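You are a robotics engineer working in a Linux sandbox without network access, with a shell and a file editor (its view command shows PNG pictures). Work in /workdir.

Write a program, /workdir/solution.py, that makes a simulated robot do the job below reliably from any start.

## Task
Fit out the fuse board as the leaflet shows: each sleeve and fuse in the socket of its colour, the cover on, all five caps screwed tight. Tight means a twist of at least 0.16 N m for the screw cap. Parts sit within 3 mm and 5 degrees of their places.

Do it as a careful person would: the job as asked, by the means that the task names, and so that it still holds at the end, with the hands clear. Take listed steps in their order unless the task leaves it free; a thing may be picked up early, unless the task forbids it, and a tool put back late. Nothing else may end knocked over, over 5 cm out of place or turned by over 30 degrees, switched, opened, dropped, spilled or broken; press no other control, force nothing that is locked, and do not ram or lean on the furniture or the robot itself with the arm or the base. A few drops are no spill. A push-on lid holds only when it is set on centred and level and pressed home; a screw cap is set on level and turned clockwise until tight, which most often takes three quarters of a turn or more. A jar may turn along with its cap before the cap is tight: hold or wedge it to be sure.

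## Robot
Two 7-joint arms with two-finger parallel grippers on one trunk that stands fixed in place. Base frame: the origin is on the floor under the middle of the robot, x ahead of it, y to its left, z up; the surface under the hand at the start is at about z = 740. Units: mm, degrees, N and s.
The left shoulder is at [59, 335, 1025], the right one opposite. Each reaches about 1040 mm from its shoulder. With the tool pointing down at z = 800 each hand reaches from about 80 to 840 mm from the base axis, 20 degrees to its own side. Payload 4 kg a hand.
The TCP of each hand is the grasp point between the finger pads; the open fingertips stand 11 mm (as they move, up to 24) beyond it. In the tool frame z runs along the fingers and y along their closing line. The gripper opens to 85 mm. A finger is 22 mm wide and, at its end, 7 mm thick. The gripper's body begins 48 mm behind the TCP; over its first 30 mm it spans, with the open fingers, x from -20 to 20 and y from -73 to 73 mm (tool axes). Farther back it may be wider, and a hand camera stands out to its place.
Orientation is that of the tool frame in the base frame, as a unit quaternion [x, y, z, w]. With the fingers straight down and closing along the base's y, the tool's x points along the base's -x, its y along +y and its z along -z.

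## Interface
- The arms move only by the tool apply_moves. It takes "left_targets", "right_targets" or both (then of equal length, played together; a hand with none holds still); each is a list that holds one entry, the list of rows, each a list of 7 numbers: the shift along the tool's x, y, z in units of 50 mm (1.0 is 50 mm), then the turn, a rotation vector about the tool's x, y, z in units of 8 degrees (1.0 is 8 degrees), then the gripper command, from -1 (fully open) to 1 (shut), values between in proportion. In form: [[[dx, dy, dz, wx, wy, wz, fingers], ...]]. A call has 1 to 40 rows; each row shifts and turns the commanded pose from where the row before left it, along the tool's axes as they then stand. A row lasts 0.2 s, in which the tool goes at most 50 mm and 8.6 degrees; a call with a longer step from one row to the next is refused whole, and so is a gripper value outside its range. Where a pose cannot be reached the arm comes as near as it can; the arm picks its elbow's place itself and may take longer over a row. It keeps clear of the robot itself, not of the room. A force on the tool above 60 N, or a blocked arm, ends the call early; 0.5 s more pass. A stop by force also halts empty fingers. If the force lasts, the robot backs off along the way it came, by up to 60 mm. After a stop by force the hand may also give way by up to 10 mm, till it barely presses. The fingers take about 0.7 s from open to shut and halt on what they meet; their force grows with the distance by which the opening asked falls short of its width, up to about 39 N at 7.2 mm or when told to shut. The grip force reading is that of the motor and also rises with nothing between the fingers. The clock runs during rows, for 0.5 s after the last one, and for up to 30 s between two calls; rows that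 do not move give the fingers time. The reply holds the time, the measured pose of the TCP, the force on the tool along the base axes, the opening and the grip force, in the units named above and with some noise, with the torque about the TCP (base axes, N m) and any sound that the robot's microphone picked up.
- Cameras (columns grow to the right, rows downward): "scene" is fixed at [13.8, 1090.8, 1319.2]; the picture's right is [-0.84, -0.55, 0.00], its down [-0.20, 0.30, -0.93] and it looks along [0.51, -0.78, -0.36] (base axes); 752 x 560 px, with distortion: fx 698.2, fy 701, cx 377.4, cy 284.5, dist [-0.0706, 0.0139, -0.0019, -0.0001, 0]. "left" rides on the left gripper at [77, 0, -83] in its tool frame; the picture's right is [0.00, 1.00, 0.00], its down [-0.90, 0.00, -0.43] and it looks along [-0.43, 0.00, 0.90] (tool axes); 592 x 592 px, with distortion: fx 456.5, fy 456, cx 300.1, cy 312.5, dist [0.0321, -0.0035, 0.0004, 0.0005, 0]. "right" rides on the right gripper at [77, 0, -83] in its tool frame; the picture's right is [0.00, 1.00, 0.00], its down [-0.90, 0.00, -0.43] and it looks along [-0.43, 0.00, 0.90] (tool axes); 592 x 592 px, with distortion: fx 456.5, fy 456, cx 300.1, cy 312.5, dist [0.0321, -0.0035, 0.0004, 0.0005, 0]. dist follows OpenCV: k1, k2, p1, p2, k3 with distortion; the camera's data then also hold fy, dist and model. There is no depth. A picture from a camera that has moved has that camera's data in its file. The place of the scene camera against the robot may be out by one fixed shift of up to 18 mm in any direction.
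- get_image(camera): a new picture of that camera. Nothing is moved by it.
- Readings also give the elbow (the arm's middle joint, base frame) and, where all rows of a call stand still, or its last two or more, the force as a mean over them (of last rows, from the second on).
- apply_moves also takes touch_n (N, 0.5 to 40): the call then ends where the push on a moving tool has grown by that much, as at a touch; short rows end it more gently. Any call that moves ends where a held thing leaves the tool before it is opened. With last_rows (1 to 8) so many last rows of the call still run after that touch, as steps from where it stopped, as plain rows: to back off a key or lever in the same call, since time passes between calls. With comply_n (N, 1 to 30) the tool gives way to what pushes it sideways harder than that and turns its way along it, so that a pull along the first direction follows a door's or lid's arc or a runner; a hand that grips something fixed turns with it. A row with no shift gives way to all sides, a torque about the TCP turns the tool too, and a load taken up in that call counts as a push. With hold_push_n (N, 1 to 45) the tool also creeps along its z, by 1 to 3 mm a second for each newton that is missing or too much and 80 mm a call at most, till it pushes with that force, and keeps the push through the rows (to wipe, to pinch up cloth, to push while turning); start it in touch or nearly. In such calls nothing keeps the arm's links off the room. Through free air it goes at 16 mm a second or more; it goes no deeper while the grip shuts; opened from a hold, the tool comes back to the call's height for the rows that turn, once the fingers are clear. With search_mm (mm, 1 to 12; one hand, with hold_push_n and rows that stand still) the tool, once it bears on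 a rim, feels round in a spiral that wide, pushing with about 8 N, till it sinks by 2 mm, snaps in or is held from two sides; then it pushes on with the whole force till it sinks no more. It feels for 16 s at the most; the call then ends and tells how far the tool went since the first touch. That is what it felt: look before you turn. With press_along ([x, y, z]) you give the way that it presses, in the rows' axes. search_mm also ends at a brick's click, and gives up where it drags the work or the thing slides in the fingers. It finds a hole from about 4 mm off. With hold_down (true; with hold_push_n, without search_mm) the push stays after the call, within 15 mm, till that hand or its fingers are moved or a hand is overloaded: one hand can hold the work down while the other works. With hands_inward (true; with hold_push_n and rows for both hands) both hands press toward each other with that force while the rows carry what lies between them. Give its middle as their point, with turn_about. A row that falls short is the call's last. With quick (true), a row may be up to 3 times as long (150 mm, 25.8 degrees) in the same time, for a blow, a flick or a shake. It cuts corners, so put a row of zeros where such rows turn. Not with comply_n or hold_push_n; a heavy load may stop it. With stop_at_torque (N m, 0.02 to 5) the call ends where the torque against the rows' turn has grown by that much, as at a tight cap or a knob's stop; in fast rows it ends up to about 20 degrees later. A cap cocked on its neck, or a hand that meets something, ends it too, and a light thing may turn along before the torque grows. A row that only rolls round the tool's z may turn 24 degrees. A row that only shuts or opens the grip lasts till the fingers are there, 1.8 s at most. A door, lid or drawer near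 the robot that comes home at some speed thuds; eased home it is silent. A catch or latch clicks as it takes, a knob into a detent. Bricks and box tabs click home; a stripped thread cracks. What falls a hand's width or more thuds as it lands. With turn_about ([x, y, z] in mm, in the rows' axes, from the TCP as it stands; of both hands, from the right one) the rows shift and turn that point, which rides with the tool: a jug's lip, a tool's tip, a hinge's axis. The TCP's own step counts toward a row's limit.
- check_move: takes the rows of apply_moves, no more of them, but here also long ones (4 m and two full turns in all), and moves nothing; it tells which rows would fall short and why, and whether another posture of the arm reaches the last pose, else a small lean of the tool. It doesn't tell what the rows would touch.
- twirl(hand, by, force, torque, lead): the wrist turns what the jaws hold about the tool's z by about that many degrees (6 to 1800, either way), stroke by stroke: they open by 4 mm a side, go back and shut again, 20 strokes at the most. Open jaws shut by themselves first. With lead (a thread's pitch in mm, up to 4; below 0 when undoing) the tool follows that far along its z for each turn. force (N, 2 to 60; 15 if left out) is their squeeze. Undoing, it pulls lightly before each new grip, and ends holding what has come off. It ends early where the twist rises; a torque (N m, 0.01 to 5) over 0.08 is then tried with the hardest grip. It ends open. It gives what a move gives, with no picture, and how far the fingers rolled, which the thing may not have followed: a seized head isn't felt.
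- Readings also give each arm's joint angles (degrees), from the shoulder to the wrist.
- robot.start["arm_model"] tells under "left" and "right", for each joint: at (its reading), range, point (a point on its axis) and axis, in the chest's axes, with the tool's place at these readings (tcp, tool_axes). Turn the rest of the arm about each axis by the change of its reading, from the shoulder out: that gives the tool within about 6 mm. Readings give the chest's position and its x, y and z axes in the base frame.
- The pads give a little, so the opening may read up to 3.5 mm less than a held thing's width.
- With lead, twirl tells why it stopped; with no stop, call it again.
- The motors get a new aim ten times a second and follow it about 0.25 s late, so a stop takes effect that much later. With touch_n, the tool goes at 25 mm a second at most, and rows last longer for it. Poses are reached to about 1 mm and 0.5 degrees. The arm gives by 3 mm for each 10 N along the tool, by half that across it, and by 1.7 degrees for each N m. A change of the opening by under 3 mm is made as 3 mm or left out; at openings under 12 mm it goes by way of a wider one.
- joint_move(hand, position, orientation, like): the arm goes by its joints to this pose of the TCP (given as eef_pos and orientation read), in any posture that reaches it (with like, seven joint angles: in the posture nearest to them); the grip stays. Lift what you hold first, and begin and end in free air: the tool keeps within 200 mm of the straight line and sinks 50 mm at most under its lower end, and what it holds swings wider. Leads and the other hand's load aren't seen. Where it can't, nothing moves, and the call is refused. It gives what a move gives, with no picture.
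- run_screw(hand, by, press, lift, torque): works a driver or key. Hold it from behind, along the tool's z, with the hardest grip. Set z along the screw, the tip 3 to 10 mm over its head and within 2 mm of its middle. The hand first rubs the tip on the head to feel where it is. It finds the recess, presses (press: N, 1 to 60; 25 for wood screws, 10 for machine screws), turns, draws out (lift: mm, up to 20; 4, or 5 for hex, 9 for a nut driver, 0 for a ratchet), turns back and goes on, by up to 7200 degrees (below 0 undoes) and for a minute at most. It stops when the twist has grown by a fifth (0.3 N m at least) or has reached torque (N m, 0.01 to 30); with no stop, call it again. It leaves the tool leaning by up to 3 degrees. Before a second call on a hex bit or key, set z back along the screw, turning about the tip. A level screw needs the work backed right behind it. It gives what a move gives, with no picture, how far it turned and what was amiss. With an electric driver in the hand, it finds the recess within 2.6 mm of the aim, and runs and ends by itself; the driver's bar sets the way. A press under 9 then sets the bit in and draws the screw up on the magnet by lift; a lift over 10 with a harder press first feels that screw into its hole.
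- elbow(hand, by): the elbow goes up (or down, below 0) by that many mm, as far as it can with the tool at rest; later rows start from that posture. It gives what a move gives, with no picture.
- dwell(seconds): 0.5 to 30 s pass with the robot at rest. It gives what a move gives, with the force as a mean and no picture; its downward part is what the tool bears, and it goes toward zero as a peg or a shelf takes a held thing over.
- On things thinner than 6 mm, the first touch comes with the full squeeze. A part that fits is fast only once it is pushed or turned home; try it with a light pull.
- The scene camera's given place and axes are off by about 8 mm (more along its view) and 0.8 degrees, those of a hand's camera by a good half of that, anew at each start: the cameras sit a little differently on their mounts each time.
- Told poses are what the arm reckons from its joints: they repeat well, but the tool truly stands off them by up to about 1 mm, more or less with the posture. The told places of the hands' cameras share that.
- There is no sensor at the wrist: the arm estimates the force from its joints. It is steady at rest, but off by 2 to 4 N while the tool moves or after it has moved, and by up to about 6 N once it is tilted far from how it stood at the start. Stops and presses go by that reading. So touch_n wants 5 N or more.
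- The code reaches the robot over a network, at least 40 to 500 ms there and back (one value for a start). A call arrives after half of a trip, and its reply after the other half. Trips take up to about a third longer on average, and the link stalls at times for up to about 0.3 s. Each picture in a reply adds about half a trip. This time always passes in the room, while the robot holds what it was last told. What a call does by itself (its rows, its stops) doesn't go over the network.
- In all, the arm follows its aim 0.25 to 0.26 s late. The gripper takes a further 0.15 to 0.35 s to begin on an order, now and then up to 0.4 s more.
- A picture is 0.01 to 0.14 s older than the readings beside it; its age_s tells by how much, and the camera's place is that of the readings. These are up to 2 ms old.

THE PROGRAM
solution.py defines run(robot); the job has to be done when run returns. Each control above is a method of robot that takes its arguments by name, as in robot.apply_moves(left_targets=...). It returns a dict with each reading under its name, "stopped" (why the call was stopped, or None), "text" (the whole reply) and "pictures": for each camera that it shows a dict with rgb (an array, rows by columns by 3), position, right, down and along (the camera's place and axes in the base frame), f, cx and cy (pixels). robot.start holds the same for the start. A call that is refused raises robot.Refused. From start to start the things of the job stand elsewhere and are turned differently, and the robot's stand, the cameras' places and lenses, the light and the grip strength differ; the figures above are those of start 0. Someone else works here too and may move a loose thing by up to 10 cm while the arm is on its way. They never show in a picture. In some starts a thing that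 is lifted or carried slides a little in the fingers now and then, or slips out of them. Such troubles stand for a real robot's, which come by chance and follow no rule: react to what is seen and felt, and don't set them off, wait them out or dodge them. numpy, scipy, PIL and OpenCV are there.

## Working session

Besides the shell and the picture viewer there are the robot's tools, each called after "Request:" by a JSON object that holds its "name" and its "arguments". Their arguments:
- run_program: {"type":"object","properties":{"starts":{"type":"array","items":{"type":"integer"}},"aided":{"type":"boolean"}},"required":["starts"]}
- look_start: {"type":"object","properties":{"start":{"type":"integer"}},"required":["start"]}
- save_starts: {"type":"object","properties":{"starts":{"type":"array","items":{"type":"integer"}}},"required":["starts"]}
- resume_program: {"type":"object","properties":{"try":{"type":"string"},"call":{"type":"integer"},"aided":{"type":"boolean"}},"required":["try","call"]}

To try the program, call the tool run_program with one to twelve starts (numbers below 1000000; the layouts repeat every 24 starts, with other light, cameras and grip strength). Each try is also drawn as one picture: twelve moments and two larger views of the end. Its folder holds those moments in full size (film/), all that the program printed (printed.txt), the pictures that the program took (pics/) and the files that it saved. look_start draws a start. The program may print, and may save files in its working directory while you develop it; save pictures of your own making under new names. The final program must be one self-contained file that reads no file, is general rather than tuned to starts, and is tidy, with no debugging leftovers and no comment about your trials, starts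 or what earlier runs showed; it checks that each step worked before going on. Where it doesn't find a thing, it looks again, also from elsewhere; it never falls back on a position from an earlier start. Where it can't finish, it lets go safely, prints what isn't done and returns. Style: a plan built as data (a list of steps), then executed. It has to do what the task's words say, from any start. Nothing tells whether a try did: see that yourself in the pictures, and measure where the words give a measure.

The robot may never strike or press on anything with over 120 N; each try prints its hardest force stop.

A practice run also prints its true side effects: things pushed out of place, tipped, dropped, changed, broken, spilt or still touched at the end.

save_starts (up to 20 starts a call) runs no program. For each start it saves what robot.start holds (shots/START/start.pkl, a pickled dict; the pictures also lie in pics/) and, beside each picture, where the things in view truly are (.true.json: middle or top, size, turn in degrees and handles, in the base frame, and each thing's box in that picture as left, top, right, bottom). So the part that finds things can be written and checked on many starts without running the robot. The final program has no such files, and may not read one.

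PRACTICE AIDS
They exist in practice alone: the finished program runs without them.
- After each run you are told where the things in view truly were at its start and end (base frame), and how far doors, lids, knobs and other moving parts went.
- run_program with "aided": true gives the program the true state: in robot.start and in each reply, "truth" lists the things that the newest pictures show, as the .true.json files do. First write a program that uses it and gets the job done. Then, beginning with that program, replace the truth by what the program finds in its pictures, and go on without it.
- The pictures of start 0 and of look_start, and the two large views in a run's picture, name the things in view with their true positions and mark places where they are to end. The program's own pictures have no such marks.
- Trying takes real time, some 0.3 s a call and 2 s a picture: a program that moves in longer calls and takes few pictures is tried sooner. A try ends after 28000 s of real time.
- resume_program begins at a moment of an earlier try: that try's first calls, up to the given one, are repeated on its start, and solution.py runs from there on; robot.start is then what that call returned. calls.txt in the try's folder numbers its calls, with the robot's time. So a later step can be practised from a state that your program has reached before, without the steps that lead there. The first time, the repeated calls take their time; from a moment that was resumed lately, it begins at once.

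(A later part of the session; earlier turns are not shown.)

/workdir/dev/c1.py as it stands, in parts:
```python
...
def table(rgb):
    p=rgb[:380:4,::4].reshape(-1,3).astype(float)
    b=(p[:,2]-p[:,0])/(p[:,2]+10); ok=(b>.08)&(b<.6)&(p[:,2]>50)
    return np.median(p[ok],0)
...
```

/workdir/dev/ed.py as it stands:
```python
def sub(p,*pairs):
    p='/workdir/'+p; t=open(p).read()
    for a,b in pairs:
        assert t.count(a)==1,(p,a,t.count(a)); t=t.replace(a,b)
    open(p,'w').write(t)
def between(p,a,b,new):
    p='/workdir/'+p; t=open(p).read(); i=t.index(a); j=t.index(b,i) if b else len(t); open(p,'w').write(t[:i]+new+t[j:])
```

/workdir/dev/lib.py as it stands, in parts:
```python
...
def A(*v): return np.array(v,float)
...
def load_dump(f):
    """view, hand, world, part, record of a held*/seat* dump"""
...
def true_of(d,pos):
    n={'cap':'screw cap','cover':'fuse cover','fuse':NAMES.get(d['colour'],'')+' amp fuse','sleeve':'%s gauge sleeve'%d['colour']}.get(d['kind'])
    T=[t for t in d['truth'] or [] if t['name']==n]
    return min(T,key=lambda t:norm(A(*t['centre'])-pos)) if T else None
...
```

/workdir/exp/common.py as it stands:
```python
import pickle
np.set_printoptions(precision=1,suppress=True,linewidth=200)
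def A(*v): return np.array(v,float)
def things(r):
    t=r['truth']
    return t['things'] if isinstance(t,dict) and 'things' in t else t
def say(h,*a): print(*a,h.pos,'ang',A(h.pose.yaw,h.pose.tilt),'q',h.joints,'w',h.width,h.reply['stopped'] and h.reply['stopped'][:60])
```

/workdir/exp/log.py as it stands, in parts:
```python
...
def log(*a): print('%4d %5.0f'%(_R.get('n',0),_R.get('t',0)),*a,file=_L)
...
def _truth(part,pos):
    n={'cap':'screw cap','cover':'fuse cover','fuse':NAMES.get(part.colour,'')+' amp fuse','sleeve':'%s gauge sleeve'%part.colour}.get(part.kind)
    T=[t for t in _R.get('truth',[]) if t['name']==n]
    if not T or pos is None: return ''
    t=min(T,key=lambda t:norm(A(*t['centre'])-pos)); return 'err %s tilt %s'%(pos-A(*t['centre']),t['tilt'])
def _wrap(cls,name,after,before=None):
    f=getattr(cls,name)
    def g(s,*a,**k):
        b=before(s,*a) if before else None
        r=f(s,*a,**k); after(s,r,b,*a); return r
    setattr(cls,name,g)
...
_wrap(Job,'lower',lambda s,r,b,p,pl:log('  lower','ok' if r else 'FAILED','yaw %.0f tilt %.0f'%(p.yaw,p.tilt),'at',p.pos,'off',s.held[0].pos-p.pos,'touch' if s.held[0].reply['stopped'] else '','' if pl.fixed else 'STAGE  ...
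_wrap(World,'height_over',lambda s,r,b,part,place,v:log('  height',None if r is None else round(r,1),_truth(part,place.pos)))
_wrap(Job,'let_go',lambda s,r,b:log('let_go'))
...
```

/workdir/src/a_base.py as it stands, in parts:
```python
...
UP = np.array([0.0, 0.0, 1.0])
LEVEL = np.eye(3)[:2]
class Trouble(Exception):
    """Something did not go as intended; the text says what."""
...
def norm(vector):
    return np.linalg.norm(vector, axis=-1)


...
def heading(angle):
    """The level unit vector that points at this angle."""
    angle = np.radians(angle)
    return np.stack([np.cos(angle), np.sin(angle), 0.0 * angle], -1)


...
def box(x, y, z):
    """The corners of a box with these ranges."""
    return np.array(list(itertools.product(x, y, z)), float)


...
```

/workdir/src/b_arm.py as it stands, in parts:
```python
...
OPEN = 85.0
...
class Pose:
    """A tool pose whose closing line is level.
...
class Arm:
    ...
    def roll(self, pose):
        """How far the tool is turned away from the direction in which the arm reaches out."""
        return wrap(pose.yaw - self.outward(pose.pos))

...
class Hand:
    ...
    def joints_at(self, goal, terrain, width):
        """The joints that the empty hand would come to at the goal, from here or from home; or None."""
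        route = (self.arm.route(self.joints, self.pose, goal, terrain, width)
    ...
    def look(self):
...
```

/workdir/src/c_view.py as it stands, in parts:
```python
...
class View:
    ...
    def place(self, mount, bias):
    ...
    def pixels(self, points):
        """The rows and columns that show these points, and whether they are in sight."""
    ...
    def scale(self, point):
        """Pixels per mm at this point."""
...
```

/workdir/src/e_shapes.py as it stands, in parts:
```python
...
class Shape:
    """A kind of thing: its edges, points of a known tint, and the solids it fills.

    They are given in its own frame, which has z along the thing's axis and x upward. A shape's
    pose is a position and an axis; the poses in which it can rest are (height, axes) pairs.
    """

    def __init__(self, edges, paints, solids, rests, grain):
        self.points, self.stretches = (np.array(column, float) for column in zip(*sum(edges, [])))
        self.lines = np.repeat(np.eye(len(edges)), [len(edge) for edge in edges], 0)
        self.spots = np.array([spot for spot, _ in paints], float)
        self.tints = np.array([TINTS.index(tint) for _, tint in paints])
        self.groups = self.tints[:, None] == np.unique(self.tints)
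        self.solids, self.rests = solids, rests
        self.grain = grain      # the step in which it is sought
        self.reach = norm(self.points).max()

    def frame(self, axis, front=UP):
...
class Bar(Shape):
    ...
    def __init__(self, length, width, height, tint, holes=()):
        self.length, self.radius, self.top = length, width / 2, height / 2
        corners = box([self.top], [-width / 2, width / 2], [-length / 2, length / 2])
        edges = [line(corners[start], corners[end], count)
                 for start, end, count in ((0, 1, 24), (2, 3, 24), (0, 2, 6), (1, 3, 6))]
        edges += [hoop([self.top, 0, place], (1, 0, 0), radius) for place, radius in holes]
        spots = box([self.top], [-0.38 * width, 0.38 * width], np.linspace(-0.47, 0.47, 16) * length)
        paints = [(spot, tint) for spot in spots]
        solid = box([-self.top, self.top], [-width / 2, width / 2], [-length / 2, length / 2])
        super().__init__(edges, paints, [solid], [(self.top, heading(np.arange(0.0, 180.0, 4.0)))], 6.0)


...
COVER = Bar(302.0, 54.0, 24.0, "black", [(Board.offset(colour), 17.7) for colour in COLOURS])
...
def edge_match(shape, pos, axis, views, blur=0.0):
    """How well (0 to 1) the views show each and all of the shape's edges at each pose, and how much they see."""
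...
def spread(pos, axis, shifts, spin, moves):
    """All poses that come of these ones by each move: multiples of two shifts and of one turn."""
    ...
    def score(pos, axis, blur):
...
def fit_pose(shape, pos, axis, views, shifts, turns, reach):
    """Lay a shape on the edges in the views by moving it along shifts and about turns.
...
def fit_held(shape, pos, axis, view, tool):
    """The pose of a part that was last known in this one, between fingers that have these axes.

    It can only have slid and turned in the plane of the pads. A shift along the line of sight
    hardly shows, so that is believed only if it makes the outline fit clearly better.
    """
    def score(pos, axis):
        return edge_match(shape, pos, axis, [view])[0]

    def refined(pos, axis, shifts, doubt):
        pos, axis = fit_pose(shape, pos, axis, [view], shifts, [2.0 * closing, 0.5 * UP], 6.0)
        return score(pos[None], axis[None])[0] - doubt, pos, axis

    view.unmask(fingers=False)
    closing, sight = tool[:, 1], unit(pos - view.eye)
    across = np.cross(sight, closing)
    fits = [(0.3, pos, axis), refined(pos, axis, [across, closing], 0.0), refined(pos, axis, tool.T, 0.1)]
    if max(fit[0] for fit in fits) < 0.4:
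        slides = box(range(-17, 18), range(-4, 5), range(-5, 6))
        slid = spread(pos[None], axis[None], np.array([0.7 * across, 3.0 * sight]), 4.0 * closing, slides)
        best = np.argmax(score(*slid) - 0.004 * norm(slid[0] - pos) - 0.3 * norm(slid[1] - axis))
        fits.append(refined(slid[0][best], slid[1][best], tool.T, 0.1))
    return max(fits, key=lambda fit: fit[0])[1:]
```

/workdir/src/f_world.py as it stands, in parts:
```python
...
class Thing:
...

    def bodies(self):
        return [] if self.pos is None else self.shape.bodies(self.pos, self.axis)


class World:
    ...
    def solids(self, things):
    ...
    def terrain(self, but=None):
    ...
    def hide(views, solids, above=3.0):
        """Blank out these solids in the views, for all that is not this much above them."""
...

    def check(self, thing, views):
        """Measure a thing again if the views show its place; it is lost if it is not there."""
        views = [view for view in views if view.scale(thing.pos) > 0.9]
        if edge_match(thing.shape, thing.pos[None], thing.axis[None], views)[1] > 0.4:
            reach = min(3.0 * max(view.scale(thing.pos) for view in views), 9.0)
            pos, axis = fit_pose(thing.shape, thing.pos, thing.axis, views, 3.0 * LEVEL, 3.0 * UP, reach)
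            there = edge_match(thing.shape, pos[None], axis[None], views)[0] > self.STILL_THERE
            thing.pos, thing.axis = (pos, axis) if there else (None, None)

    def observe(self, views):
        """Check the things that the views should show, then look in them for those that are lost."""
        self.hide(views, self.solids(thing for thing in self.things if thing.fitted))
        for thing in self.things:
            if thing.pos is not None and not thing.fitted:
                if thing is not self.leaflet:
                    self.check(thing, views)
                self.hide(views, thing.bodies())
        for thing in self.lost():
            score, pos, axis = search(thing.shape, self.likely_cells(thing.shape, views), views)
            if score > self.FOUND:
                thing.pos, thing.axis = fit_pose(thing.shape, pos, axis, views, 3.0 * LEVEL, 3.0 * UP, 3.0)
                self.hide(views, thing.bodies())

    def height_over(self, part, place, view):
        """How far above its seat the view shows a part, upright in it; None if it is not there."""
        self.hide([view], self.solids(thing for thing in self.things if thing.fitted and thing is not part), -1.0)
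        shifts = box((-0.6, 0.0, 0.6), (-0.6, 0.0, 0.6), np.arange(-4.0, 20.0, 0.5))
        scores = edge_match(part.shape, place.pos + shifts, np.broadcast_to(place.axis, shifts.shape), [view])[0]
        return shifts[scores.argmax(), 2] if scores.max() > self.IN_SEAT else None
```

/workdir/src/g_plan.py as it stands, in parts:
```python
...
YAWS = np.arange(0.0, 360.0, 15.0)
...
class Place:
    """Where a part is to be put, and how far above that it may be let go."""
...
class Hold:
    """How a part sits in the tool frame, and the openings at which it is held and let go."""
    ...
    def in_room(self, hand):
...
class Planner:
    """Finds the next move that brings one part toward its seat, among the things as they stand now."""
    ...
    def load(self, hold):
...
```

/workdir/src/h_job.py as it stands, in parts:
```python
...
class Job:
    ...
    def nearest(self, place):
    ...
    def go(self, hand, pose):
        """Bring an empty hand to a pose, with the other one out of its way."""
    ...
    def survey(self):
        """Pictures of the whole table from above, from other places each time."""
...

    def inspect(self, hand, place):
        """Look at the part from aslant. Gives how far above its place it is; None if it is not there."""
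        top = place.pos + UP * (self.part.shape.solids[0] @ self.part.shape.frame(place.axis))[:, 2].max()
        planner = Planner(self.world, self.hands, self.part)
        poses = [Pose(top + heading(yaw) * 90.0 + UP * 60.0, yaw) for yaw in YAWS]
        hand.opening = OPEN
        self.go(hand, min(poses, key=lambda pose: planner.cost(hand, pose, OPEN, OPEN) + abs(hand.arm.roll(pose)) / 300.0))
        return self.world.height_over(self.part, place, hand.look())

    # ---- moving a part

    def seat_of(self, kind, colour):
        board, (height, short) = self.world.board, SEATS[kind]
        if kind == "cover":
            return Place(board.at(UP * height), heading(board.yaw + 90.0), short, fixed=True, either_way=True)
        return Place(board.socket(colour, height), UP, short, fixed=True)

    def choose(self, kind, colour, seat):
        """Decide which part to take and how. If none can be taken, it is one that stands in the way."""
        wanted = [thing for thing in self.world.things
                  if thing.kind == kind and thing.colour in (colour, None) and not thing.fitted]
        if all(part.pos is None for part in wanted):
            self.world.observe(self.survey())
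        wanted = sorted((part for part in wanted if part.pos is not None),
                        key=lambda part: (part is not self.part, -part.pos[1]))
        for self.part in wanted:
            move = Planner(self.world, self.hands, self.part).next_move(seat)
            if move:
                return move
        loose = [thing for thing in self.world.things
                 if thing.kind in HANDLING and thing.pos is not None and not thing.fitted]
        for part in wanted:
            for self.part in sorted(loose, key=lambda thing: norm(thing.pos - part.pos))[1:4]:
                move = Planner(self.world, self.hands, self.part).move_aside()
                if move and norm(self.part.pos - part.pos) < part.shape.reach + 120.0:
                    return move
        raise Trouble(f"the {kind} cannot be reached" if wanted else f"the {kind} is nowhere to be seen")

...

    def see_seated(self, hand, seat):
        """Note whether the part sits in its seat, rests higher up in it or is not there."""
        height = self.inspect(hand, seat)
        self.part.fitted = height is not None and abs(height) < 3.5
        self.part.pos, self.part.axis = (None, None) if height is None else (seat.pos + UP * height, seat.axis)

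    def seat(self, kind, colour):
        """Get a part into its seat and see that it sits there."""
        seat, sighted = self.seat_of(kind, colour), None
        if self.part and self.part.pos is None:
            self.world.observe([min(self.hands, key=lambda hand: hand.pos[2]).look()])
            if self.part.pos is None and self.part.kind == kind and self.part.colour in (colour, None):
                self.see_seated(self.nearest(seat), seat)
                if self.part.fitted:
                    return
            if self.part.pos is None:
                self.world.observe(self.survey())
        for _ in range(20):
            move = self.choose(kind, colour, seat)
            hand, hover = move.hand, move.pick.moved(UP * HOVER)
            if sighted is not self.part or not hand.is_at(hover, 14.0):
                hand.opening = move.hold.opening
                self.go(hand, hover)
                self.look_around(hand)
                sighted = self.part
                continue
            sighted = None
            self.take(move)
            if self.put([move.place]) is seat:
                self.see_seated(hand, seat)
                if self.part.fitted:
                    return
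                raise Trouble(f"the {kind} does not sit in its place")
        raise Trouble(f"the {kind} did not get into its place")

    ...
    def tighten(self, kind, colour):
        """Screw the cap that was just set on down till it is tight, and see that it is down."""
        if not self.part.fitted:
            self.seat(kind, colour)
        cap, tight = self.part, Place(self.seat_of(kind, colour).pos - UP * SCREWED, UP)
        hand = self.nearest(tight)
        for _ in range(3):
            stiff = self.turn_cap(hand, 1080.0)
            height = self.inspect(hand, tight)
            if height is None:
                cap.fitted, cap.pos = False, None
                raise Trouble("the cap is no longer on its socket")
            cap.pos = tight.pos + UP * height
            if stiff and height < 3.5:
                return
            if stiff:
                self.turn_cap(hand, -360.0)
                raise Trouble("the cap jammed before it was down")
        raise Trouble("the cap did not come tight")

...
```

View /workdir/view/m.jpg

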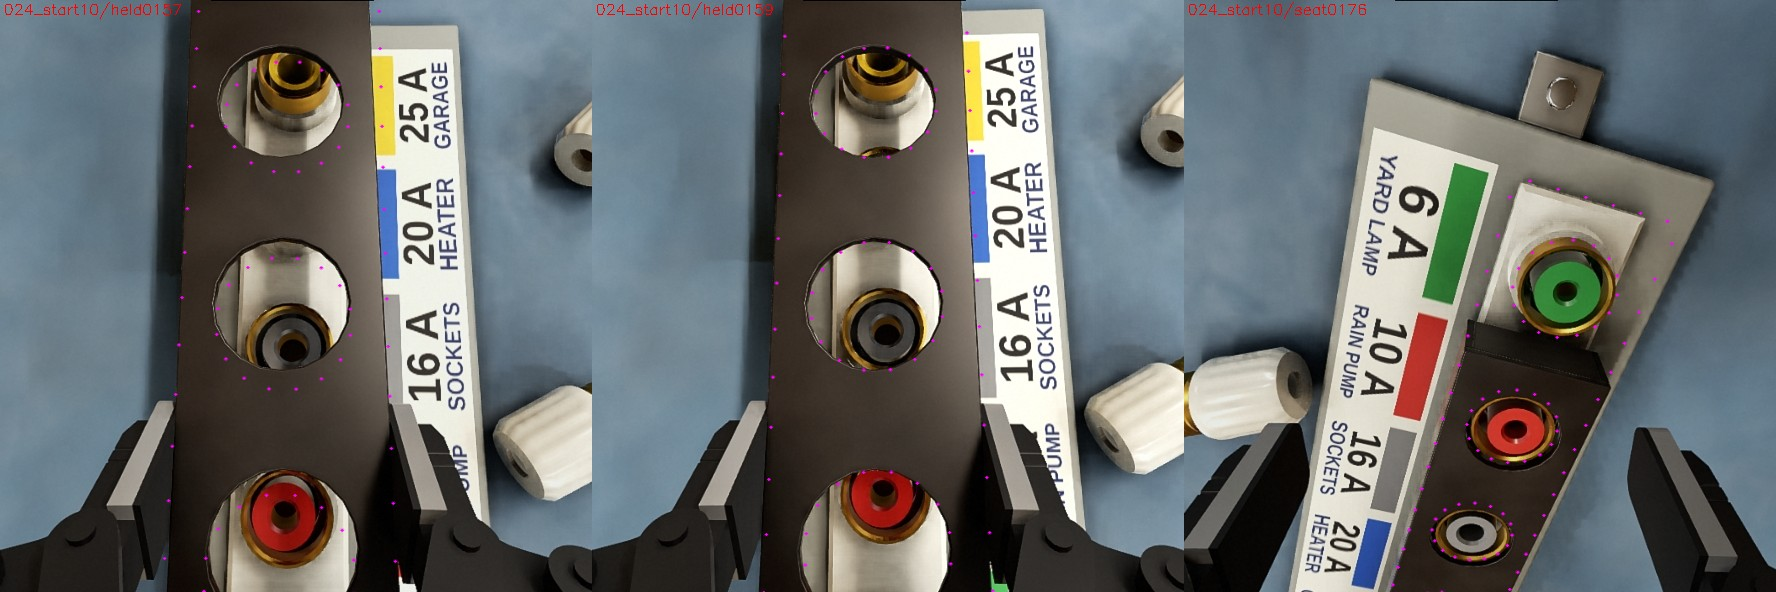

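```bash
cd /workdir; grep -h -B2 "STOP" runs/0[12]*/log.txt | grep -v "^--" | cut -c1-170 | tail -70; grep -c "" runs/02*/log.txt | tr '\n' ' '
```

```text
  96   201   STOP apply_moves stopped in row 12 (left hand): the force on the tool changed by as much as was asked; the commanded pose now lies on the row's line, as far 
 104   214 take blue sleeve l [613.1 247.3 749.5] yaw 0 tilt 0 open 34 w 22.0 hold [ 0.   0.  26.1] lag [ 0.2 -0.2  1.6] err [0.1 0.3 0.5] tilt 0
 106   217   held  d [-0.6 -0.   0.3] ang 1.6  was err [-0.  -0.3  0.1] tilt 0
 110   225   STOP apply_moves stopped in row 10 (left hand): the force on the tool changed by as much as was asked; the commanded pose now lies on the row's line, as far 
 118   244 take blue sleeve r [450.7  -0.4 749.5] yaw 0 tilt 0 open 34 w 22.0 hold [ 1.   0.  26.8] lag [ 1.1 -0.1  0.9] err [-0.3 -0.4  0.5] tilt 0
 120   246   held  d [ 0.3 -0.  -1.1] ang 1.1  was err [-0.2 -0.   0. ] tilt 0
 124   254   STOP apply_moves stopped in row 10 (right hand): the force on the tool changed by as much as was asked; the commanded pose now lies on the row's line, as far
 131   266 take blue sleeve r [449.9   0.2 749.5] yaw 0 tilt 0 open 34 w 22.0 hold [ 0.4  0.  27.5] lag [ 0.4 -0.3  0.2] err [-0.1  0.2  0.5] tilt 0
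 133   269   held  d [-0.7 -0.  -0.7] ang 0.4  was err [ 0.4  0.2 -0.5] tilt 1
 137   276   STOP apply_moves stopped in row 11 (right hand): the force on the tool changed by as much as was asked; the commanded pose now lies on the row's line, as far
 160   324 take yellow sleeve r [451.3  -0.6 749.5] yaw 0 tilt 0 open 34 w 21.6 hold [-1.6 -0.  28. ] lag [-1.7  0.7 -0.3] err [ 0.3 -0.6  0.5] tilt 0
 162   327   held  d [-0.   0.  -0.2] ang 1.2  was err [ 0.1 -0.   0.2] tilt 0
 166   334   STOP apply_moves stopped in row 12 (right hand): the force on the tool changed by as much as was asked; the commanded pose now lies on the row's line, as far
 203   403 take red fuse l [578.7 314.4 765. ] yaw 0 tilt 0 open 34 w 20.9 hold [-0.4  0.  25.3] lag [-0.4 -0.4 -0.1] err [-0.3 -0.6  0. ] tilt 0
 205   406   held  d [ 1.1  0.  -1.6] ang 0.7  was err [-0.1 -0.7  0.2] tilt 0
 209   413   STOP apply_moves stopped in row 11 (left hand): the force on the tool changed by as much as was asked; the commanded pose now lies on the row's line, as far 
 261   515   held SLID d [2. 0. 6.] ang 4.1  was err [ 16.5 -10.4  -8.1] tilt 11
 263   517   held  d [0.3 0.  0.5] ang 0.1  was err [ 21.2 -12.6 -10.2] tilt 15
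 267   524   STOP apply_moves stopped in row 11 (left hand): the force on the tool changed by as much as was asked; the commanded pose now lies on the row's line, as far 
 279   546   held SLID d [0.8 0.  5.5] ang 0.6  was err [11.2  2.9 -9. ] tilt 6
 281   548   held  d [2.1 0.  1.3] ang 1.0  was err [ 14.7   4.  -13. ] tilt 6
 285   555   STOP apply_moves stopped in row 11 (left hand): the force on the tool changed by as much as was asked; the commanded pose now lies on the row's line, as far 
 318   610   found yellow fuse [363.3 -60.8 750.5] [-0.1 -1.   0. ]
 318   610 survey; lost: []
 324   633   STOP apply_moves stopped in row 12 (left hand): the force on the tool changed by as much as was asked; the commanded pose now lies on the row's line, as far 
 333   650   held SLID d [ 4.9  0.  14.2] ang 33.5  was err [-0.5 -0.8  0.1] tilt 0
 335   652   held  d [ 0.7 -0.   0.7] ang 1.7  was err [12.7 -0.4 -6.4] tilt 33
 339   660   STOP apply_moves stopped in row 11 (left hand): the force on the tool changed by as much as was asked; the commanded pose now lies on the row's line, as far 
 340   677   lower FAILED yaw 0 tilt 43 at [ 577.8 -100.3  817.8] off [-0.4 -0.5  1.8] 
 341   678 >>> Trying again: the left arm did not get there: it fell short.
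 342   681   STOP apply_moves stopped in row 12 (left hand): the force on the tool changed by as much as was asked; the commanded pose now lies on the row's line, as far 
 318   656   held SLID d [-1.6  0.   4. ] ang 0.8  was err [2.8 0.5 7. ] tilt 1
 320   658   held  d [ 0.2  0.  -0.3] ang 0.4  was err [1.7 0.2 2.2] tilt 1
 325   674   STOP apply_moves stopped in row 3 (left hand): it sank and bears again, or is held from two sides; the commanded pose is now the measured one
 253   503   height -0.9 err [-0.6 -0.9  0. ] tilt 0
 260   517 take  cap l [469.   57.3 757. ] yaw -120 tilt -25 open 47 w 34.3 hold [-7.2 -0.  16. ] lag [ 0.4 -0.1 -0.4] err [-0.  -0.7  0. ] tilt 90
 261   519   STOP apply_moves stopped in row 4 (left hand): the held thing left the tool; the commanded pose is now the measured one
 314   704 take  cap r [429.8   0.7 757. ] yaw -1 tilt -25 open 41 w 33.5 hold [-7.7 -0.  15. ] lag [-0.1  0.4  0.8] err [-0.2  0.7  0. ] tilt 89
 316   708   held  d [ 2.3  0.  -2.5] ang 1.0  was err [ 0.4 -0.   0.4] tilt 1
 321   722   STOP apply_moves stopped in row 3 (right hand): it sank and bears again, or is held from two sides; the commanded pose is now the measured one
 271   615   held SLID d [-2.4  0.   2.3] ang 1.9  was err [-1.1  0.4 -0. ] tilt 0
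 273   617   held  d [0. 0. 0.] ang 0.0 same was err [-2.2  0.7 -3.2] tilt 2
 278   630   STOP apply_moves stopped in row 3 (left hand): it sank and bears again, or is held from two sides; the commanded pose is now the measured one
 271   602   held SLID d [ 6.7  0.  -1.7] ang 1.6  was err [ 0.5 -0.4 -2.3] tilt 0
 273   604   held  d [0. 0. 0.] ang 0.0 same was err [3.5 0.1 4.4] tilt 2
 278   618   STOP apply_moves stopped in row 3 (right hand): it sank and bears again, or is held from two sides; the commanded pose is now the measured one
 278   618   lower FAILED yaw 0 tilt 57 at [585.5 139.7 812.8] off [2.4 0.2 0.4] touch 
 280   620   held  d [0. 0. 0.] ang 0.0 same was err [ 1.5 -0.8  6.2] tilt 1
 285   636   STOP apply_moves stopped in row 3 (right hand): it sank and bears again, or is held from two sides; the commanded pose is now the measured one
 441  1331   held SLID d [ 6.1 -0.  -0.2] ang 0.2  was err [ 0.1 -0.  -1.3] tilt 0
 443  1333   held  d [0. 0. 0.] ang 0.0 same was err [1.8 2.  3.5] tilt 0
 448  1345   STOP apply_moves stopped in row 3 (right hand): it sank and bears again, or is held from two sides; the commanded pose is now the measured one
 450  1347   held SLID d [-4.7  0.   4.1] ang 0.6  was err [ 0.5  0.7 10.8] tilt 1
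 452  1349   held  d [0. 0. 0.] ang 0.0 same was err [1.1 2.5 4.1] tilt 0
 457  1363   STOP apply_moves stopped in row 3 (right hand): it sank and bears again, or is held from two sides; the commanded pose is now the measured one
 457  1363   SEARCH ["right joints allow a turn about the tool's z of: [360.0, -180.0]", 'the right tool went since the first touch: [0.0, -0.1, -0.1]', 'stopped in row 3
 457  1363   lower FAILED yaw 60 tilt 65 at [ 591.7 -112.5  818.9] off [0.3 1.5 0.9] touch 
 458  1366   STOP apply_moves stopped in row 4 (right hand): the held thing left the tool; the commanded pose is now the measured one
 306   718   height 0.7 err [0.2 0.1 0. ] tilt 0
 313   732 take  cap l [458.2 -43.7 757. ] yaw 239 tilt 50 open 47 w 34.3 hold [ 5.5 -0.  18.5] lag [ 0.1 -0.5  0.2] err [0.2 0.3 0. ] tilt 90
 314   733   STOP apply_moves stopped in row 5 (left hand): the held thing left the tool; the commanded pose is now the measured one
 323   805   height 1.5 err [-0.3 -0.4  0. ] tilt 0
 331   821 take  cap r [ 800.3 -290.5  757. ] yaw 12 tilt 50 open 47 w 34.4 hold [ 5.2 -0.  19. ] lag [ 0.3  1.1 -0.4] err [0.3 0.5 0. ] tilt 90
 332   822   STOP apply_moves stopped in row 5 (right hand): the held thing left the tool; the commanded pose is now the measured one
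 278   621   height 0.0 err [-0.3 -0.4  0. ] tilt 0
 285   635 take  cap r [425.1 -97.4 757. ] yaw -40 tilt -35 open 47 w 34.6 hold [-6.8 -0.  17.2] lag [-0.2  0.5 -0.1] err [-0.9  0.6  0. ] tilt 90
 286   637   STOP apply_moves stopped in row 8 (right hand): the held thing left the tool; the commanded pose is now the measured one
 442  1186   height 1.0 err [-0.3  0.6  0. ] tilt 0
 449  1200 take  cap r [ 536.6 -412.   757. ] yaw -6 tilt -25 open 47 w 34.6 hold [-12.9  -0.   23.4] lag [-0.2  0.4 -0.2] err [-0.4 -0.   0. ] tilt 90
 450  1202   STOP apply_moves stopped in row 7 (right hand): the held thing left the tool; the commanded pose is now the measured one
runs/020_start1/log.txt:34 runs/020_start2/log.txt:127 runs/020_start4/log.txt:114 runs/020_start7/log.txt:126 runs/023_start1/log.txt:86 runs/023_start2/log.txt:103 runs/023_start3/log.txt:108 runs/023_start5/log.txt:81 runs/023_start6/log.txt:139 runs/023_start7/log.txt:101 runs/024_start10/log.txt:102 runs/024_start11/log.txt:93 runs/024_start12/log.txt:110 runs/024_start13/log.txt:95 runs/024_start6/log.txt:88 runs/024_start8/log.txt:96 runs/024_start9/log.txt:102 
```

```bash
cd /workdir; python dev/an.py 024 140 40; cat dev/ed.py dev/build.py
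```

```text
== 024_start10 takes 18 stages 2 surveys 2 rolls 890! 17 880! 11 900! 2 860 910! 1 |  486  1427 cpu 59 real 708 mem 281 DONE
   ( 155   329 take  cover l [764.8 -60.5 752. ] yaw 276 tilt 37 open 67 w 54.4 hold [24.  -0.  34.1] lag [0.6 0.1)
 157   332   held SLID d [3.4 0.  4.5] ang 1.6  was err [-1.7 65.3  0.1] tilt 0
 159   334   held  d [0. 0. 0.] ang 0.0 same was err [-0.8 59.7 -0.2] tilt 1
 164   359   SEARCH ["left joints allow a turn about the tool's z of: [130.0, -290.0]", 'the left tool went since the first touch: [-0.8, 1.
 164   359   lower FAILED yaw 269 tilt 36 at [649.9 -34.9 779.4] off [-1.2  1.5  0.8]  
 167   362   held  d [0. 0. 0.] ang 0.0 same was err [ 2.  59.6  2.5] tilt 3
 172   387   SEARCH ["left joints allow a turn about the tool's z of: [130.0, -290.0]", 'the left tool went since the first touch: [-1.5, -0
   ( 270   598 take  cap r [538.  -48.7 757. ] yaw 28 tilt -12 open 47 w 34.4 hold [-0.2 -0.  16.9] lag [-0.1  0.1)
 272   603   held  d [0. 0. 0.] ang 0.0 same was err [2.  0.4 0.9] tilt 0
   ( 345   908 take  cap r [ 686.1 -386.7  757. ] yaw 57 tilt -12 open 47 w 34.0 hold [-7.7  0.  14.4] lag [ 0.1 -)
 347   914   held  d [0. 0. 0.] ang 0.0 same was err [ 1.7 -0.6  1.4] tilt 0
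   ( 382  1068 take  cap r [ 751.3 -445.5  757. ] yaw 3 tilt 25 open 63 w 50.0 hold [-0.2  0.   9.4] lag [-0.4 -0.)
 394  1093   LOST  cap [470.   0. 757.]
 420  1134   found  cap [469.8 -11.1 757. ] [1. 0. 0.]
== 024_start11 takes 20 stages 3 surveys 1 rolls 872 886 860 886 872 |  433  1256 cpu 62 real 614 mem 286 DONE
   ( 170   346 take  cover r [708.  -51.6 752. ] yaw 87 tilt 12 open 67 w 54.0 hold [-0.4 -0.  16.5] lag [-0.4 -0.)
 172   349   held SLID d [-1.9  0.   6.4] ang 0.8  was err [-0.1  0.2  5.7] tilt 0
   ( 331   821 take  cap r [ 800.3 -290.5  757. ] yaw 12 tilt 50 open 47 w 34.4 hold [ 5.2 -0.  19. ] lag [ 0.3  1)
 332   822   STOP apply_moves stopped in row 5 (right hand): the held thing left the tool; the commanded pose is now the measured one
 332   822 >>> Trying again: the right arm did not get there: stopped in row 5 (right hand): the held thing left the tool; the commanded pos
 335   825   found  cap [ 809.3 -294.8  765. ] [ 0.  0. -1.]
== 024_start12 takes 22 stages 4 surveys 4 rolls 860 872 872 872 872 |  554  1562 cpu 82 real 700 mem 291 DONE
   ( 285   635 take  cap r [425.1 -97.4 757. ] yaw -40 tilt -35 open 47 w 34.6 hold [-6.8 -0.  17.2] lag [-0.2  0.)
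 286   637   STOP apply_moves stopped in row 8 (right hand): the held thing left the tool; the commanded pose is now the measured one
 286   637 >>> Trying again: the right arm did not get there: stopped in row 8 (right hand): the held thing left the tool; the commanded pos
 292   650   height None err [141.6 110.6  36. ] tilt 180
 318   696   found  cap [456.5 -69.9 765. ] [ 0.  0. -1.]
 320   705   MOVED  cap [ 607.3 -287.7  757. ] [ 603.9 -283.1  757. ]
   ( 342   758 take  cap l [429.8   3.1 757. ] yaw -0 tilt -25 open 47 w 33.3 hold [-0.7  0.  12.5] lag [-0.8 -0.2)
 364   884   LOST  cap [ 603.9 -283.1  757. ]
 390   927   found  cap [ 607.2 -288.3  757. ] [-0.5 -0.9  0. ]
   ( 449  1200 take  cap r [ 536.6 -412.   757. ] yaw -6 tilt -25 open 47 w 34.6 hold [-12.9  -0.   23.4] lag [-0.)
 450  1202   STOP apply_moves stopped in row 7 (right hand): the held thing left the tool; the commanded pose is now the measured one
 450  1202 >>> Trying again: the right arm did not get there: stopped in row 7 (right hand): the held thing left the tool; the commanded pos
 455  1209   height None err [ -0.3 -59.4   9. ] tilt 0
 484  1258   found  cap [ 751.3 -402.8  757. ] [-0.9  0.5  0. ]
== 024_start13 takes 19 stages 3 surveys 1 rolls 860 890! 1 890! 2 871 871 |  446  1317 cpu 64 real 573 mem 290 DONE
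   ( 362   909 take  cap r [ 725.7 -322.5  757. ] yaw -159 tilt -25 open 47 w 34.5 hold [-7.2 -0.  15.6] lag [-0. )
 364   916   held SLID d [ 0.9  0.  -2.1] ang 0.3  was err [-0.1  0.1  0.1] tilt 0
 366   918   held  d [0. 0. 0.] ang 0.0 same was err [-1.5 -0.1  2. ] tilt 0
== 024_start6 takes 18 stages 2 surveys 1 rolls 872 910! 17 867 730! 193 877 |  421  1332 cpu 61 real 613 mem 291 DONE
== 024_start8 takes 18 stages 2 surveys 2 rolls 871 871 900! 1 890! 17 890! 1 |  474  1412 cpu 60 real 615 mem 285 DONE
  51   131 >>> Trying again: the fingers did not get a proper hold of the sleeve.
  55   136   LOST green sleeve [507.4 474.3 749.5]
  81   178   found green sleeve [425.1 437.9 749.5] [0. 0. 1.]
   ( 293   624 take  cap l [516.2  27.1 757. ] yaw -135 tilt -35 open 47 w 34.5 hold [-6.6  0.  16.9] lag [-0.2  0)
 295   632   held SLID d [ 0.8  0.  -3.3] ang 3.8  was err [ 1.4  0.6 -0. ] tilt 3
 297   636   held  d [0. 0. 0.] ang 0.0 same was err [-0.5  0.3  2.2] tilt 1
== 024_start9 takes 20 stages 3 surveys 2 rolls 920! 21 871 871 910! 17 860 |  491  1355 cpu 65 real 665 mem 289 DONE
   ( 256   498 take  cap r [749.5 -92.6 757. ] yaw 22 tilt 25 open 63 w 50.4 hold [-0.2 -0.  10.3] lag [-0.2  0.1 )
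 268   522   LOST  cap [430.   0. 757.]
 294   562   found  cap [430.2 -10.6 757. ] [1. 0. 0.]
   ( 302   579 take  cap r [429.9 -10.8 757. ] yaw 0 tilt -25 open 47 w 33.1 hold [-7.6  0.  15.9] lag [-0.5 -0.3 )
 313   602 >>> Trying again: the right arm has no way there.
   ( 320   617 take  cap l [598.3 240.  801. ] yaw 0 tilt 0 open 47 w 33.6 hold [-0.   0.  20.8] lag [-0.1 -0.1 -0)
 322   619   held SLID d [ 6.6  0.  11.2] ang 2.7  was err [-6.2  0.4 12.7] tilt 3
heights {'sleeve': '-1.0..1.0', 'cover': '-1.0..2.5', 'fuse': '-1.5..1.5', 'cap': '-0.5..2.0', 'capT': '0.0..2.0'}
lower off {'sleeve': '[-0.6 -0.6 -4. ]..[ 1.1  1.  -0.3]', 'cover': '[-1.2 -0.3 -3.1]..[ 0.5  0.7 -0.4]', 'fuse': '[-1.  -0.7 -3.8]..[ 0.8  1.1 -2.6]', 'cap': '[-1.  -0.8 -4.6]..[ 1.   1.3 -1.5]'}
def sub(p,*pairs):
    p='/workdir/'+p; t=open(p).read()
    for a,b in pairs:
        assert t.count(a)==1,(p,a,t.count(a)); t=t.replace(a,b)
    open(p,'w').write(t)
def between(p,a,b,new):
    p='/workdir/'+p; t=open(p).read(); i=t.index(a); j=t.index(b,i) if b else len(t); open(p,'w').write(t[:i]+new+t[j:])
import sys,glob
# usage: build.py [exp file] [letters]   -> solution.py
exp=sys.argv[1] if len(sys.argv)>1 and sys.argv[1]!='-' else None
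letters=sys.argv[2] if len(sys.argv)>2 else None
t=''.join(open(f).read() for f in sorted(glob.glob('/workdir/src/*.py')) if letters is None or f.split('/')[-1][0] in letters)
if exp: t+='\n'+open('/workdir/exp/common.py').read()+'\n'+open(exp).read()
import os
if os.environ.get('RESUME'): t=t.replace('RESUME=None','RESUME=%r'%os.path.abspath(os.environ['RESUME']))
open('/workdir/solution.py','w').write(t.rstrip('\n')+'\n'); compile(t,'solution.py','exec'); print('built',t.count('\n'),'lines')
```

```bash
cd /workdir; cat > /tmp/e.py <<'E'
exec(open('/workdir/dev/ed.py').read())
sub('src/e_shapes.py',
('''    pose is a position and an axis; the poses in which it can rest are (height, axes) pairs.
    """

''','''    pose is a position and an axis; the poses in which it can rest are (height, axes) pairs.
    """
    sights = (0.0,)         # the places along its axis that tell most about where it is
    likenesses = (0.0,)     # the shifts along its axis that leave most of it looking the same

'''),
('''        self.length, self.radius, self.top = length, width / 2, height / 2
''','''        self.length, self.radius, self.top = length, width / 2, height / 2
        if holes:
            pitch = holes[1][0] - holes[0][0]
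            self.sights, self.likenesses = (holes[0][0], holes[-1][0]), (0.0, pitch, -pitch)
'''),
('''        slid = spread(pos[None], axis[None], np.array([0.7 * across, 3.0 * sight]), 4.0 * closing, slides)
        best = np.argmax(score(*slid) - 0.004 * norm(slid[0] - pos) - 0.3 * norm(slid[1] - axis))
        fits.append(refined(slid[0][best], slid[1][best], tool.T, 0.1))
''','''        places, axes = spread(pos[None], axis[None], np.array([0.7 * across, 3.0 * sight]), 4.0 * closing, slides)
        lengthwise = pos + np.arange(-30.0, 31.0)[:, None] * axis
        places, axes = np.vstack([places, lengthwise]), np.vstack([axes, np.broadcast_to(axis, lengthwise.shape)])
        best = np.argmax(score(places, axes) - 0.004 * norm(places - pos) - 0.3 * norm(axes - axis))
        fits.append(refined(places[best], axes[best], tool.T, 0.1))
'''))
between('src/f_world.py','    def check(self, thing, views):','    def observe','''    def check(self, thing, views):
        """Measure a thing again if the views show its place; it is lost if it is not there."""
        def match(pos, axis):
            return edge_match(thing.shape, pos[None], axis[None], views)

        views = [view for view in views if view.scale(thing.pos) > 0.9]
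        known = thing.pos, thing.axis
        if match(*known)[1] > 0.4:
            reach = min(3.0 * max(view.scale(thing.pos) for view in views), 9.0)
            measured = fit_pose(thing.shape, *known, views, 3.0 * LEVEL, 3.0 * UP, reach)
            best = measured if match(*measured)[0] > match(*known)[0] - 0.02 else known
            thing.pos, thing.axis = best if match(*best)[0] > self.STILL_THERE else (None, None)

''')
between('src/f_world.py','    def height_over(','\n\n\n','''    def offset_from(self, place, part, view):
        """How far from a seat the view shows a part that sits in it or on it; None if it is not there."""
        self.hide([view], self.solids(thing for thing in self.things if thing.fitted and thing is not part), -1.0)
        near = box((-0.6, 0.0, 0.6), (-0.6, 0.0, 0.6), np.arange(-4.0, 20.0, 0.5))
        shifts = np.vstack([near + along * place.axis for along in part.shape.likenesses])
        scores = edge_match(part.shape, place.pos + shifts, np.broadcast_to(place.axis, shifts.shape), [view])[0]
        return shifts[scores.argmax()] if scores.max() > self.IN_SEAT else None''')
between('src/h_job.py','    def inspect(self, hand, place):','    # ---- moving a part','''    def inspect(self, place, hand):
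        """Look at the part from aslant, if possible with this hand. Gives its offset from the place, or None."""
        def cost(option):
            looker, pose = option
            return planner.cost(looker, pose, OPEN, OPEN) + abs(looker.arm.roll(pose)) / 300.0 + 2 * (looker is not hand)

        shape, planner = self.part.shape, Planner(self.world, self.hands, self.part)
        over = place.pos + UP * (60.0 + (shape.solids[0] @ shape.frame(place.axis))[:, 2].max())
        poses = [Pose(over + along * place.axis + 90.0 * heading(yaw), yaw) for along in shape.sights for yaw in YAWS]
        for looker, pose in sorted(itertools.product(self.hands, poses), key=cost):
            if cost((looker, pose)) < np.inf and looker.joints_at(pose, self.terrain(), OPEN) is not None:
                looker.opening = OPEN
                self.go(looker, pose)
                return self.world.offset_from(place, self.part, looker.look())
        raise Trouble(f"no hand can look at the {self.part.kind}")

''')
between('src/h_job.py','    def see_seated(','        for _ in range(20):','''    def see_seated(self, seat, hand):
        """Note whether the part sits in its seat, rests somewhere on it or is not there."""
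        offset = self.inspect(seat, hand)
        self.part.fitted = offset is not None and norm(offset) < 3.4
        self.part.pos, self.part.axis = (None, None) if offset is None else (seat.pos + offset, seat.axis)

    def find_again(self, seat):
        """After a trouble: look for the part under the hand, then in its seat, then all over the table."""
        if self.part.pos is None:
            self.world.observe([min(self.hands, key=lambda hand: hand.pos[2]).look()])
        if seat and (self.part.pos is None or self.part.pos is seat.pos):
            self.see_seated(seat, self.nearest(seat))
        if self.part.pos is None:
            self.world.observe(self.survey())

    def seat(self, kind, colour):
        """Get a part into its seat and see that it sits there."""
        seat, sighted = self.seat_of(kind, colour), None
        if self.part and not self.part.fitted:
            self.find_again(seat if self.part.suits(kind, colour) else None)
            if self.part.fitted:
                return
''')
sub('src/h_job.py',
('self.part.pos is seat.pos','norm(self.part.pos - seat.pos) < 1.0'),
('self.see_seated(hand, seat)','self.see_seated(seat, hand)'),
('''        wanted = [thing for thing in self.world.things
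                  if thing.kind == kind and thing.colour in (colour, None) and not thing.fitted]
''','''        wanted = [thing for thing in self.world.things if thing.suits(kind, colour) and not thing.fitted]
'''),
('''            height = self.inspect(hand, tight)
            if height is None:''','''            offset = self.inspect(tight, hand)
            if offset is None:'''),
('''            cap.pos = tight.pos + UP * height
            if stiff and height < 3.5:''','''            cap.pos = tight.pos + UP * offset[2]
            if stiff and offset[2] < 3.5:'''))
sub('src/f_world.py',('''    def bodies(self):
        return [] if''','''    def suits(self, kind, colour):
        return self.kind == kind and self.colour in (colour, None)

    def bodies(self):
        return [] if'''))
sub('exp/log.py',
("_wrap(World,'height_over',lambda s,r,b,part,place,v:log('  height',None if r is None else round(r,1),_truth(part,place.pos)))",
 "_wrap(World,'offset_from',lambda s,r,b,place,part,v:log('  height',None if r is None else round(r[2],1),'' if r is None or norm(r[:2])<2 else 'MOVED %s'%r,_truth(part,place.pos)))"),
("_wrap(World,'height_over',lambda s,r,b,part,place,v:","_wrap(World,'offset_from',lambda s,r,b,place,part,v:"))
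E
python /tmp/e.py; cat dev/i2.py; cat dev/h4.py
```

```text
exec(open('/workdir/dev/lib.py').read())
import collections
R=collections.defaultdict(list); N=collections.defaultdict(list)
def ho(W,part,pos,axis,v):
    v.unmask(); W.hide([v],W.solids(t for t in W.things if t.fitted and t is not part),-1.)
    shifts=box((-.6,0,.6),(-.6,0,.6),np.arange(-4.,20.,.5)); poses=pos+shifts,np.broadcast_to(axis,shifts.shape)
    e=edge_match(part.shape,*poses,[v])[0]; t=tint_match(part.shape,*poses,[v]); s=e; i=s.argmax()
    return shifts[i,2],s[i],e[i],t[i]
for f in sorted(glob.glob('runs/%s*/seat*.pkl'%sys.argv[1])):
    v,h,W,part,d=load_dump(f); pos,axis=d['place']; t=true_of(d,pos)
    r=ho(W,part,pos,axis,v); dz=t['centre'][2]-pos[2] if t and norm(A(*t['centre'])-pos)<25 else None
    if dz is None: print(f,'not there',r); continue
    R[part.kind].append((r[0]-dz,*r[1:]))
    if abs(r[0]-dz)>2.5 or r[1]<.45: print(f,part.kind,part.colour,A(*r),dz)
    if part.kind!='cover':
        nxt=pos-heading(W.board.yaw+90)*60
        if norm(nxt[:2]-W.board.socket('grey')[:2])<125 and v.covers(nxt,-15.):
            W.things[d['index']].fitted=True; p2=part if part.kind=='cap' else (W.fuses if part.kind=='fuse' else W.sleeves)[COLOURS[COLOURS.index(part.colour)+1]]
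            if p2 is part: p2=Thing('cap',CAP)
            N[part.kind].append(ho(W,p2,nxt,axis,v))
for k in R: r=np.array(R[k]); print(k,len(r),'min',r.min(0),'med',np.median(r,0),'max',r.max(0))
for k in N: r=np.array(N[k]); print('neg',k,len(r),'top',r[np.argsort(-r[:,1])[:3]].tolist().__repr__()[:0],r[np.argsort(-r[:,1])[:3]].ravel())
exec(open('/workdir/dev/lib.py').read())
import collections
R=collections.defaultdict(list); rng=np.random.default_rng(0); t0=time.time()
for f in sorted(glob.glob(sys.argv[1]+'/held*.pkl')):
    v,h,W,part,d=load_dump(f); hold=Hold(*d['hold']); pos,axis=hold.in_room(h); t=true_of(d,pos)
    if t is None or norm(A(*t['centre'])-pos)>2.0: continue
    sh=part.shape; plane,closing=h.rot[:,[0,2]].T,h.rot[:,1]; row=[]
    for mag in (0,.5,.5,1):
        p0=pos+rng.uniform(-4,4,2)@plane*mag; a0=turn(closing*rng.uniform(-8,8)*mag)@axis
        r=fit_held(sh,p0,a0,v,h.rot)
        row.append((norm(r[0]-pos),angle_between(r[1],axis)) if r else (99,99))
    R[part.kind].append(row)
    if max(x[0] for x in row)>4.5 or max(x[1] for x in row)>7 or row[0][0]>2: print(f,part.kind,part.colour,round(bearing([-hold.axis[2],hold.axis[0]])),np.round(row,1).tolist())
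for k,r in R.items():
    r=np.array(r); print(k,len(r),'median',np.median(r,0).tolist().__repr__()[:0],np.median(r[...,0],0),'max',r[...,0].max(0),'ang',np.median(r[...,1],0))
print(time.time()-t0)
```

```bash
cd /workdir; export OMP_NUM_THREADS=1 OPENBLAS_NUM_THREADS=1; cat > dev/i3.py <<'E'
exec(open('/workdir/dev/lib.py').read())
for f in sorted(glob.glob('runs/%s*/seat*.pkl'%sys.argv[1])):
    d=pickle.load(open(f,'rb'))
    if d['kind']!='cover': continue
    v,h,W,part,d=load_dump(f); pos,axis=d['place']; t=true_of(d,pos)
    r=W.offset_from(Place(pos,axis),part,v)
    near=box((-.6,0,.6),(-.6,0,.6),np.arange(-4.,20.,.5))
    sc=[edge_match(COVER,pos+near+a*axis,np.broadcast_to(axis,near.shape),[v])[0].max() for a in COVER.likenesses]
    print(f,r,A(*t['centre'])-pos,A(*sc),'ends seen',[bool(v.pixels(pos[None]+e*axis+UP*12)[2][0]) for e in (-151,151)])
E
python dev/i3.py 02; cat > dev/h6.py <<'E'
exec(open('/workdir/dev/lib.py').read())
for f in sorted(glob.glob('runs/%s*/held*.pkl'%sys.argv[1])):
    d=pickle.load(open(f,'rb'))
    if d['kind']!='cover': continue
    v,h,W,part,d=load_dump(f); hold=Hold(*d['hold']); pos,axis=hold.in_room(h); t=true_of(d,pos)
    print(f,A(*t['centre'])-pos,[np.round((fit_held(COVER,pos+s*axis,axis,v,h.rot)[0]-pos)@axis,1) for s in (0,8,-15,22,-28,35,-45)])
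E
python dev/h6.py 024
```

```text
runs/020_start2/seat0176.pkl [0. 0. 1.] [ 0.19 -0.79 -0.2 ] [0.75 0.62 0.62] ends seen [True, False]
runs/020_start4/seat0151.pkl [-0.6 -0.6  0. ] [-0.79 -0.74 -0.2 ] [0.77 0.66 0.65] ends seen [False, False]
runs/020_start7/seat0172.pkl [ 0.5 60.   0. ] [ 0.75 -0.05 -0.2 ] [0.72 0.59 0.7 ] ends seen [False, False]
runs/023_start1/seat0147.pkl [0.  0.6 0. ] [-0.33  0.42 -0.2 ] [0.63 0.55 0.51] ends seen [True, False]
runs/023_start2/seat0187.pkl [0.6 0.  0. ] [-0.72  0.21 -0.2 ] [0.54 0.44 0.49] ends seen [False, True]
runs/023_start3/seat0205.pkl [ 0.  -0.6  0. ] [ 0.72 -0.54 -0.2 ] [0.55 0.43 0.57] ends seen [False, True]
runs/023_start5/seat0163.pkl [0. 0. 0.] [-0.35 -0.38 -0.2 ] [0.61 0.5  0.59] ends seen [False, True]
runs/023_start6/seat0176.pkl [0.6 0.  0.5] [ 0.65  0.3  -0.2 ] [0.56 0.54 0.47] ends seen [False, False]
runs/023_start7/seat0181.pkl [0. 0. 1.] [ 0.6  -0.08 -0.2 ] [0.68 0.56 0.49] ends seen [True, False]
runs/024_start10/seat0176.pkl [  0.05 -60.6    3.5 ] [ -1.81 -58.23   2.8 ] [0.52 0.59 0.45] ends seen [False, True]
runs/024_start11/seat0182.pkl [0.  0.6 0. ] [ 0.36  1.36 -0.2 ] [0.64 0.54 0.5 ] ends seen [True, False]
runs/024_start12/seat0183.pkl [-0.6  0.   0. ] [-0.69  0.4  -0.2 ] [0.61 0.47 0.6 ] ends seen [False, True]
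runs/024_start13/seat0198.pkl [0.6 0.6 0. ] [ 0.06  1.18 -0.2 ] [0.66 0.56 0.5 ] ends seen [True, False]
runs/024_start6/seat0176.pkl [-0.6 -0.6  1. ] [-0.16 -0.68 -0.2 ] [0.55 0.53 0.46] ends seen [False, False]
runs/024_start8/seat0201.pkl [-0.6  0.   0. ] [-0.23 -0.17 -0.2 ] [0.56 0.56 0.47] ends seen [False, False]
runs/024_start9/seat0161.pkl [ 0.6 -0.6 -1. ] [ 0.79 -0.36 -0.2 ] [0.65 0.5  0.6 ] ends seen [False, True]
runs/024_start10/held0157.pkl [  1.65 -65.28  -0.12] [np.float64(-5.4), np.float64(-5.4), np.float64(-5.5), np.float64(-5.4), np.float64(-5.4), np.float64(54.6), np.float64(-65.4)]
runs/024_start10/held0159.pkl [  0.85 -59.67   0.23] [np.float64(-0.2), np.float64(-0.2), np.float64(-0.2), np.float64(-0.2), np.float64(-0.2), np.float64(59.8), np.float64(-59.8)]
runs/024_start10/held0167.pkl [ -1.96 -59.61  -2.47] [np.float64(0.2), np.float64(0.3), np.float64(0.2), np.float64(0.2), np.float64(0.2), np.float64(60.2), np.float64(-59.7)]
runs/024_start11/held0172.pkl [ 0.07 -0.19 -5.7 ] [np.float64(-0.6), np.float64(-0.6), np.float64(-1.1), np.float64(22.0), np.float64(-28.0), np.float64(35.0), np.float64(-59.2)]
runs/024_start11/held0174.pkl [0.62 0.37 0.82] [np.float64(0.0), np.float64(0.0), np.float64(0.0), np.float64(0.0), np.float64(0.0), np.float64(60.0), np.float64(-60.0)]
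runs/024_start12/held0175.pkl [-0.06  0.24 -0.12] [np.float64(-0.4), np.float64(-0.5), np.float64(-0.5), np.float64(-0.5), np.float64(-0.5), np.float64(59.5), np.float64(-60.4)]
runs/024_start13/held0190.pkl [-0.07  0.89 -0.33] [np.float64(0.6), np.float64(0.7), np.float64(0.7), np.float64(0.7), np.float64(0.7), np.float64(60.7), np.float64(-59.3)]
runs/024_start6/held0168.pkl [-0.14 -0.27  0.4 ] [np.float64(-0.3), np.float64(-0.3), np.float64(-0.3), np.float64(-0.3), np.float64(-0.3), np.float64(59.7), np.float64(-60.3)]
runs/024_start8/held0193.pkl [ 0.52 -0.58 -0.47] [np.float64(-0.4), np.float64(-0.9), np.float64(-0.9), np.float64(-0.9), np.float64(-0.9), np.float64(59.1), np.float64(-60.9)]
runs/024_start9/held0153.pkl [ 0.26 -0.46 -0.3 ] [np.float64(-0.0), np.float64(-0.2), np.float64(0.5), np.float64(0.5), np.float64(-0.4), np.float64(60.4), np.float64(-59.5)]
```

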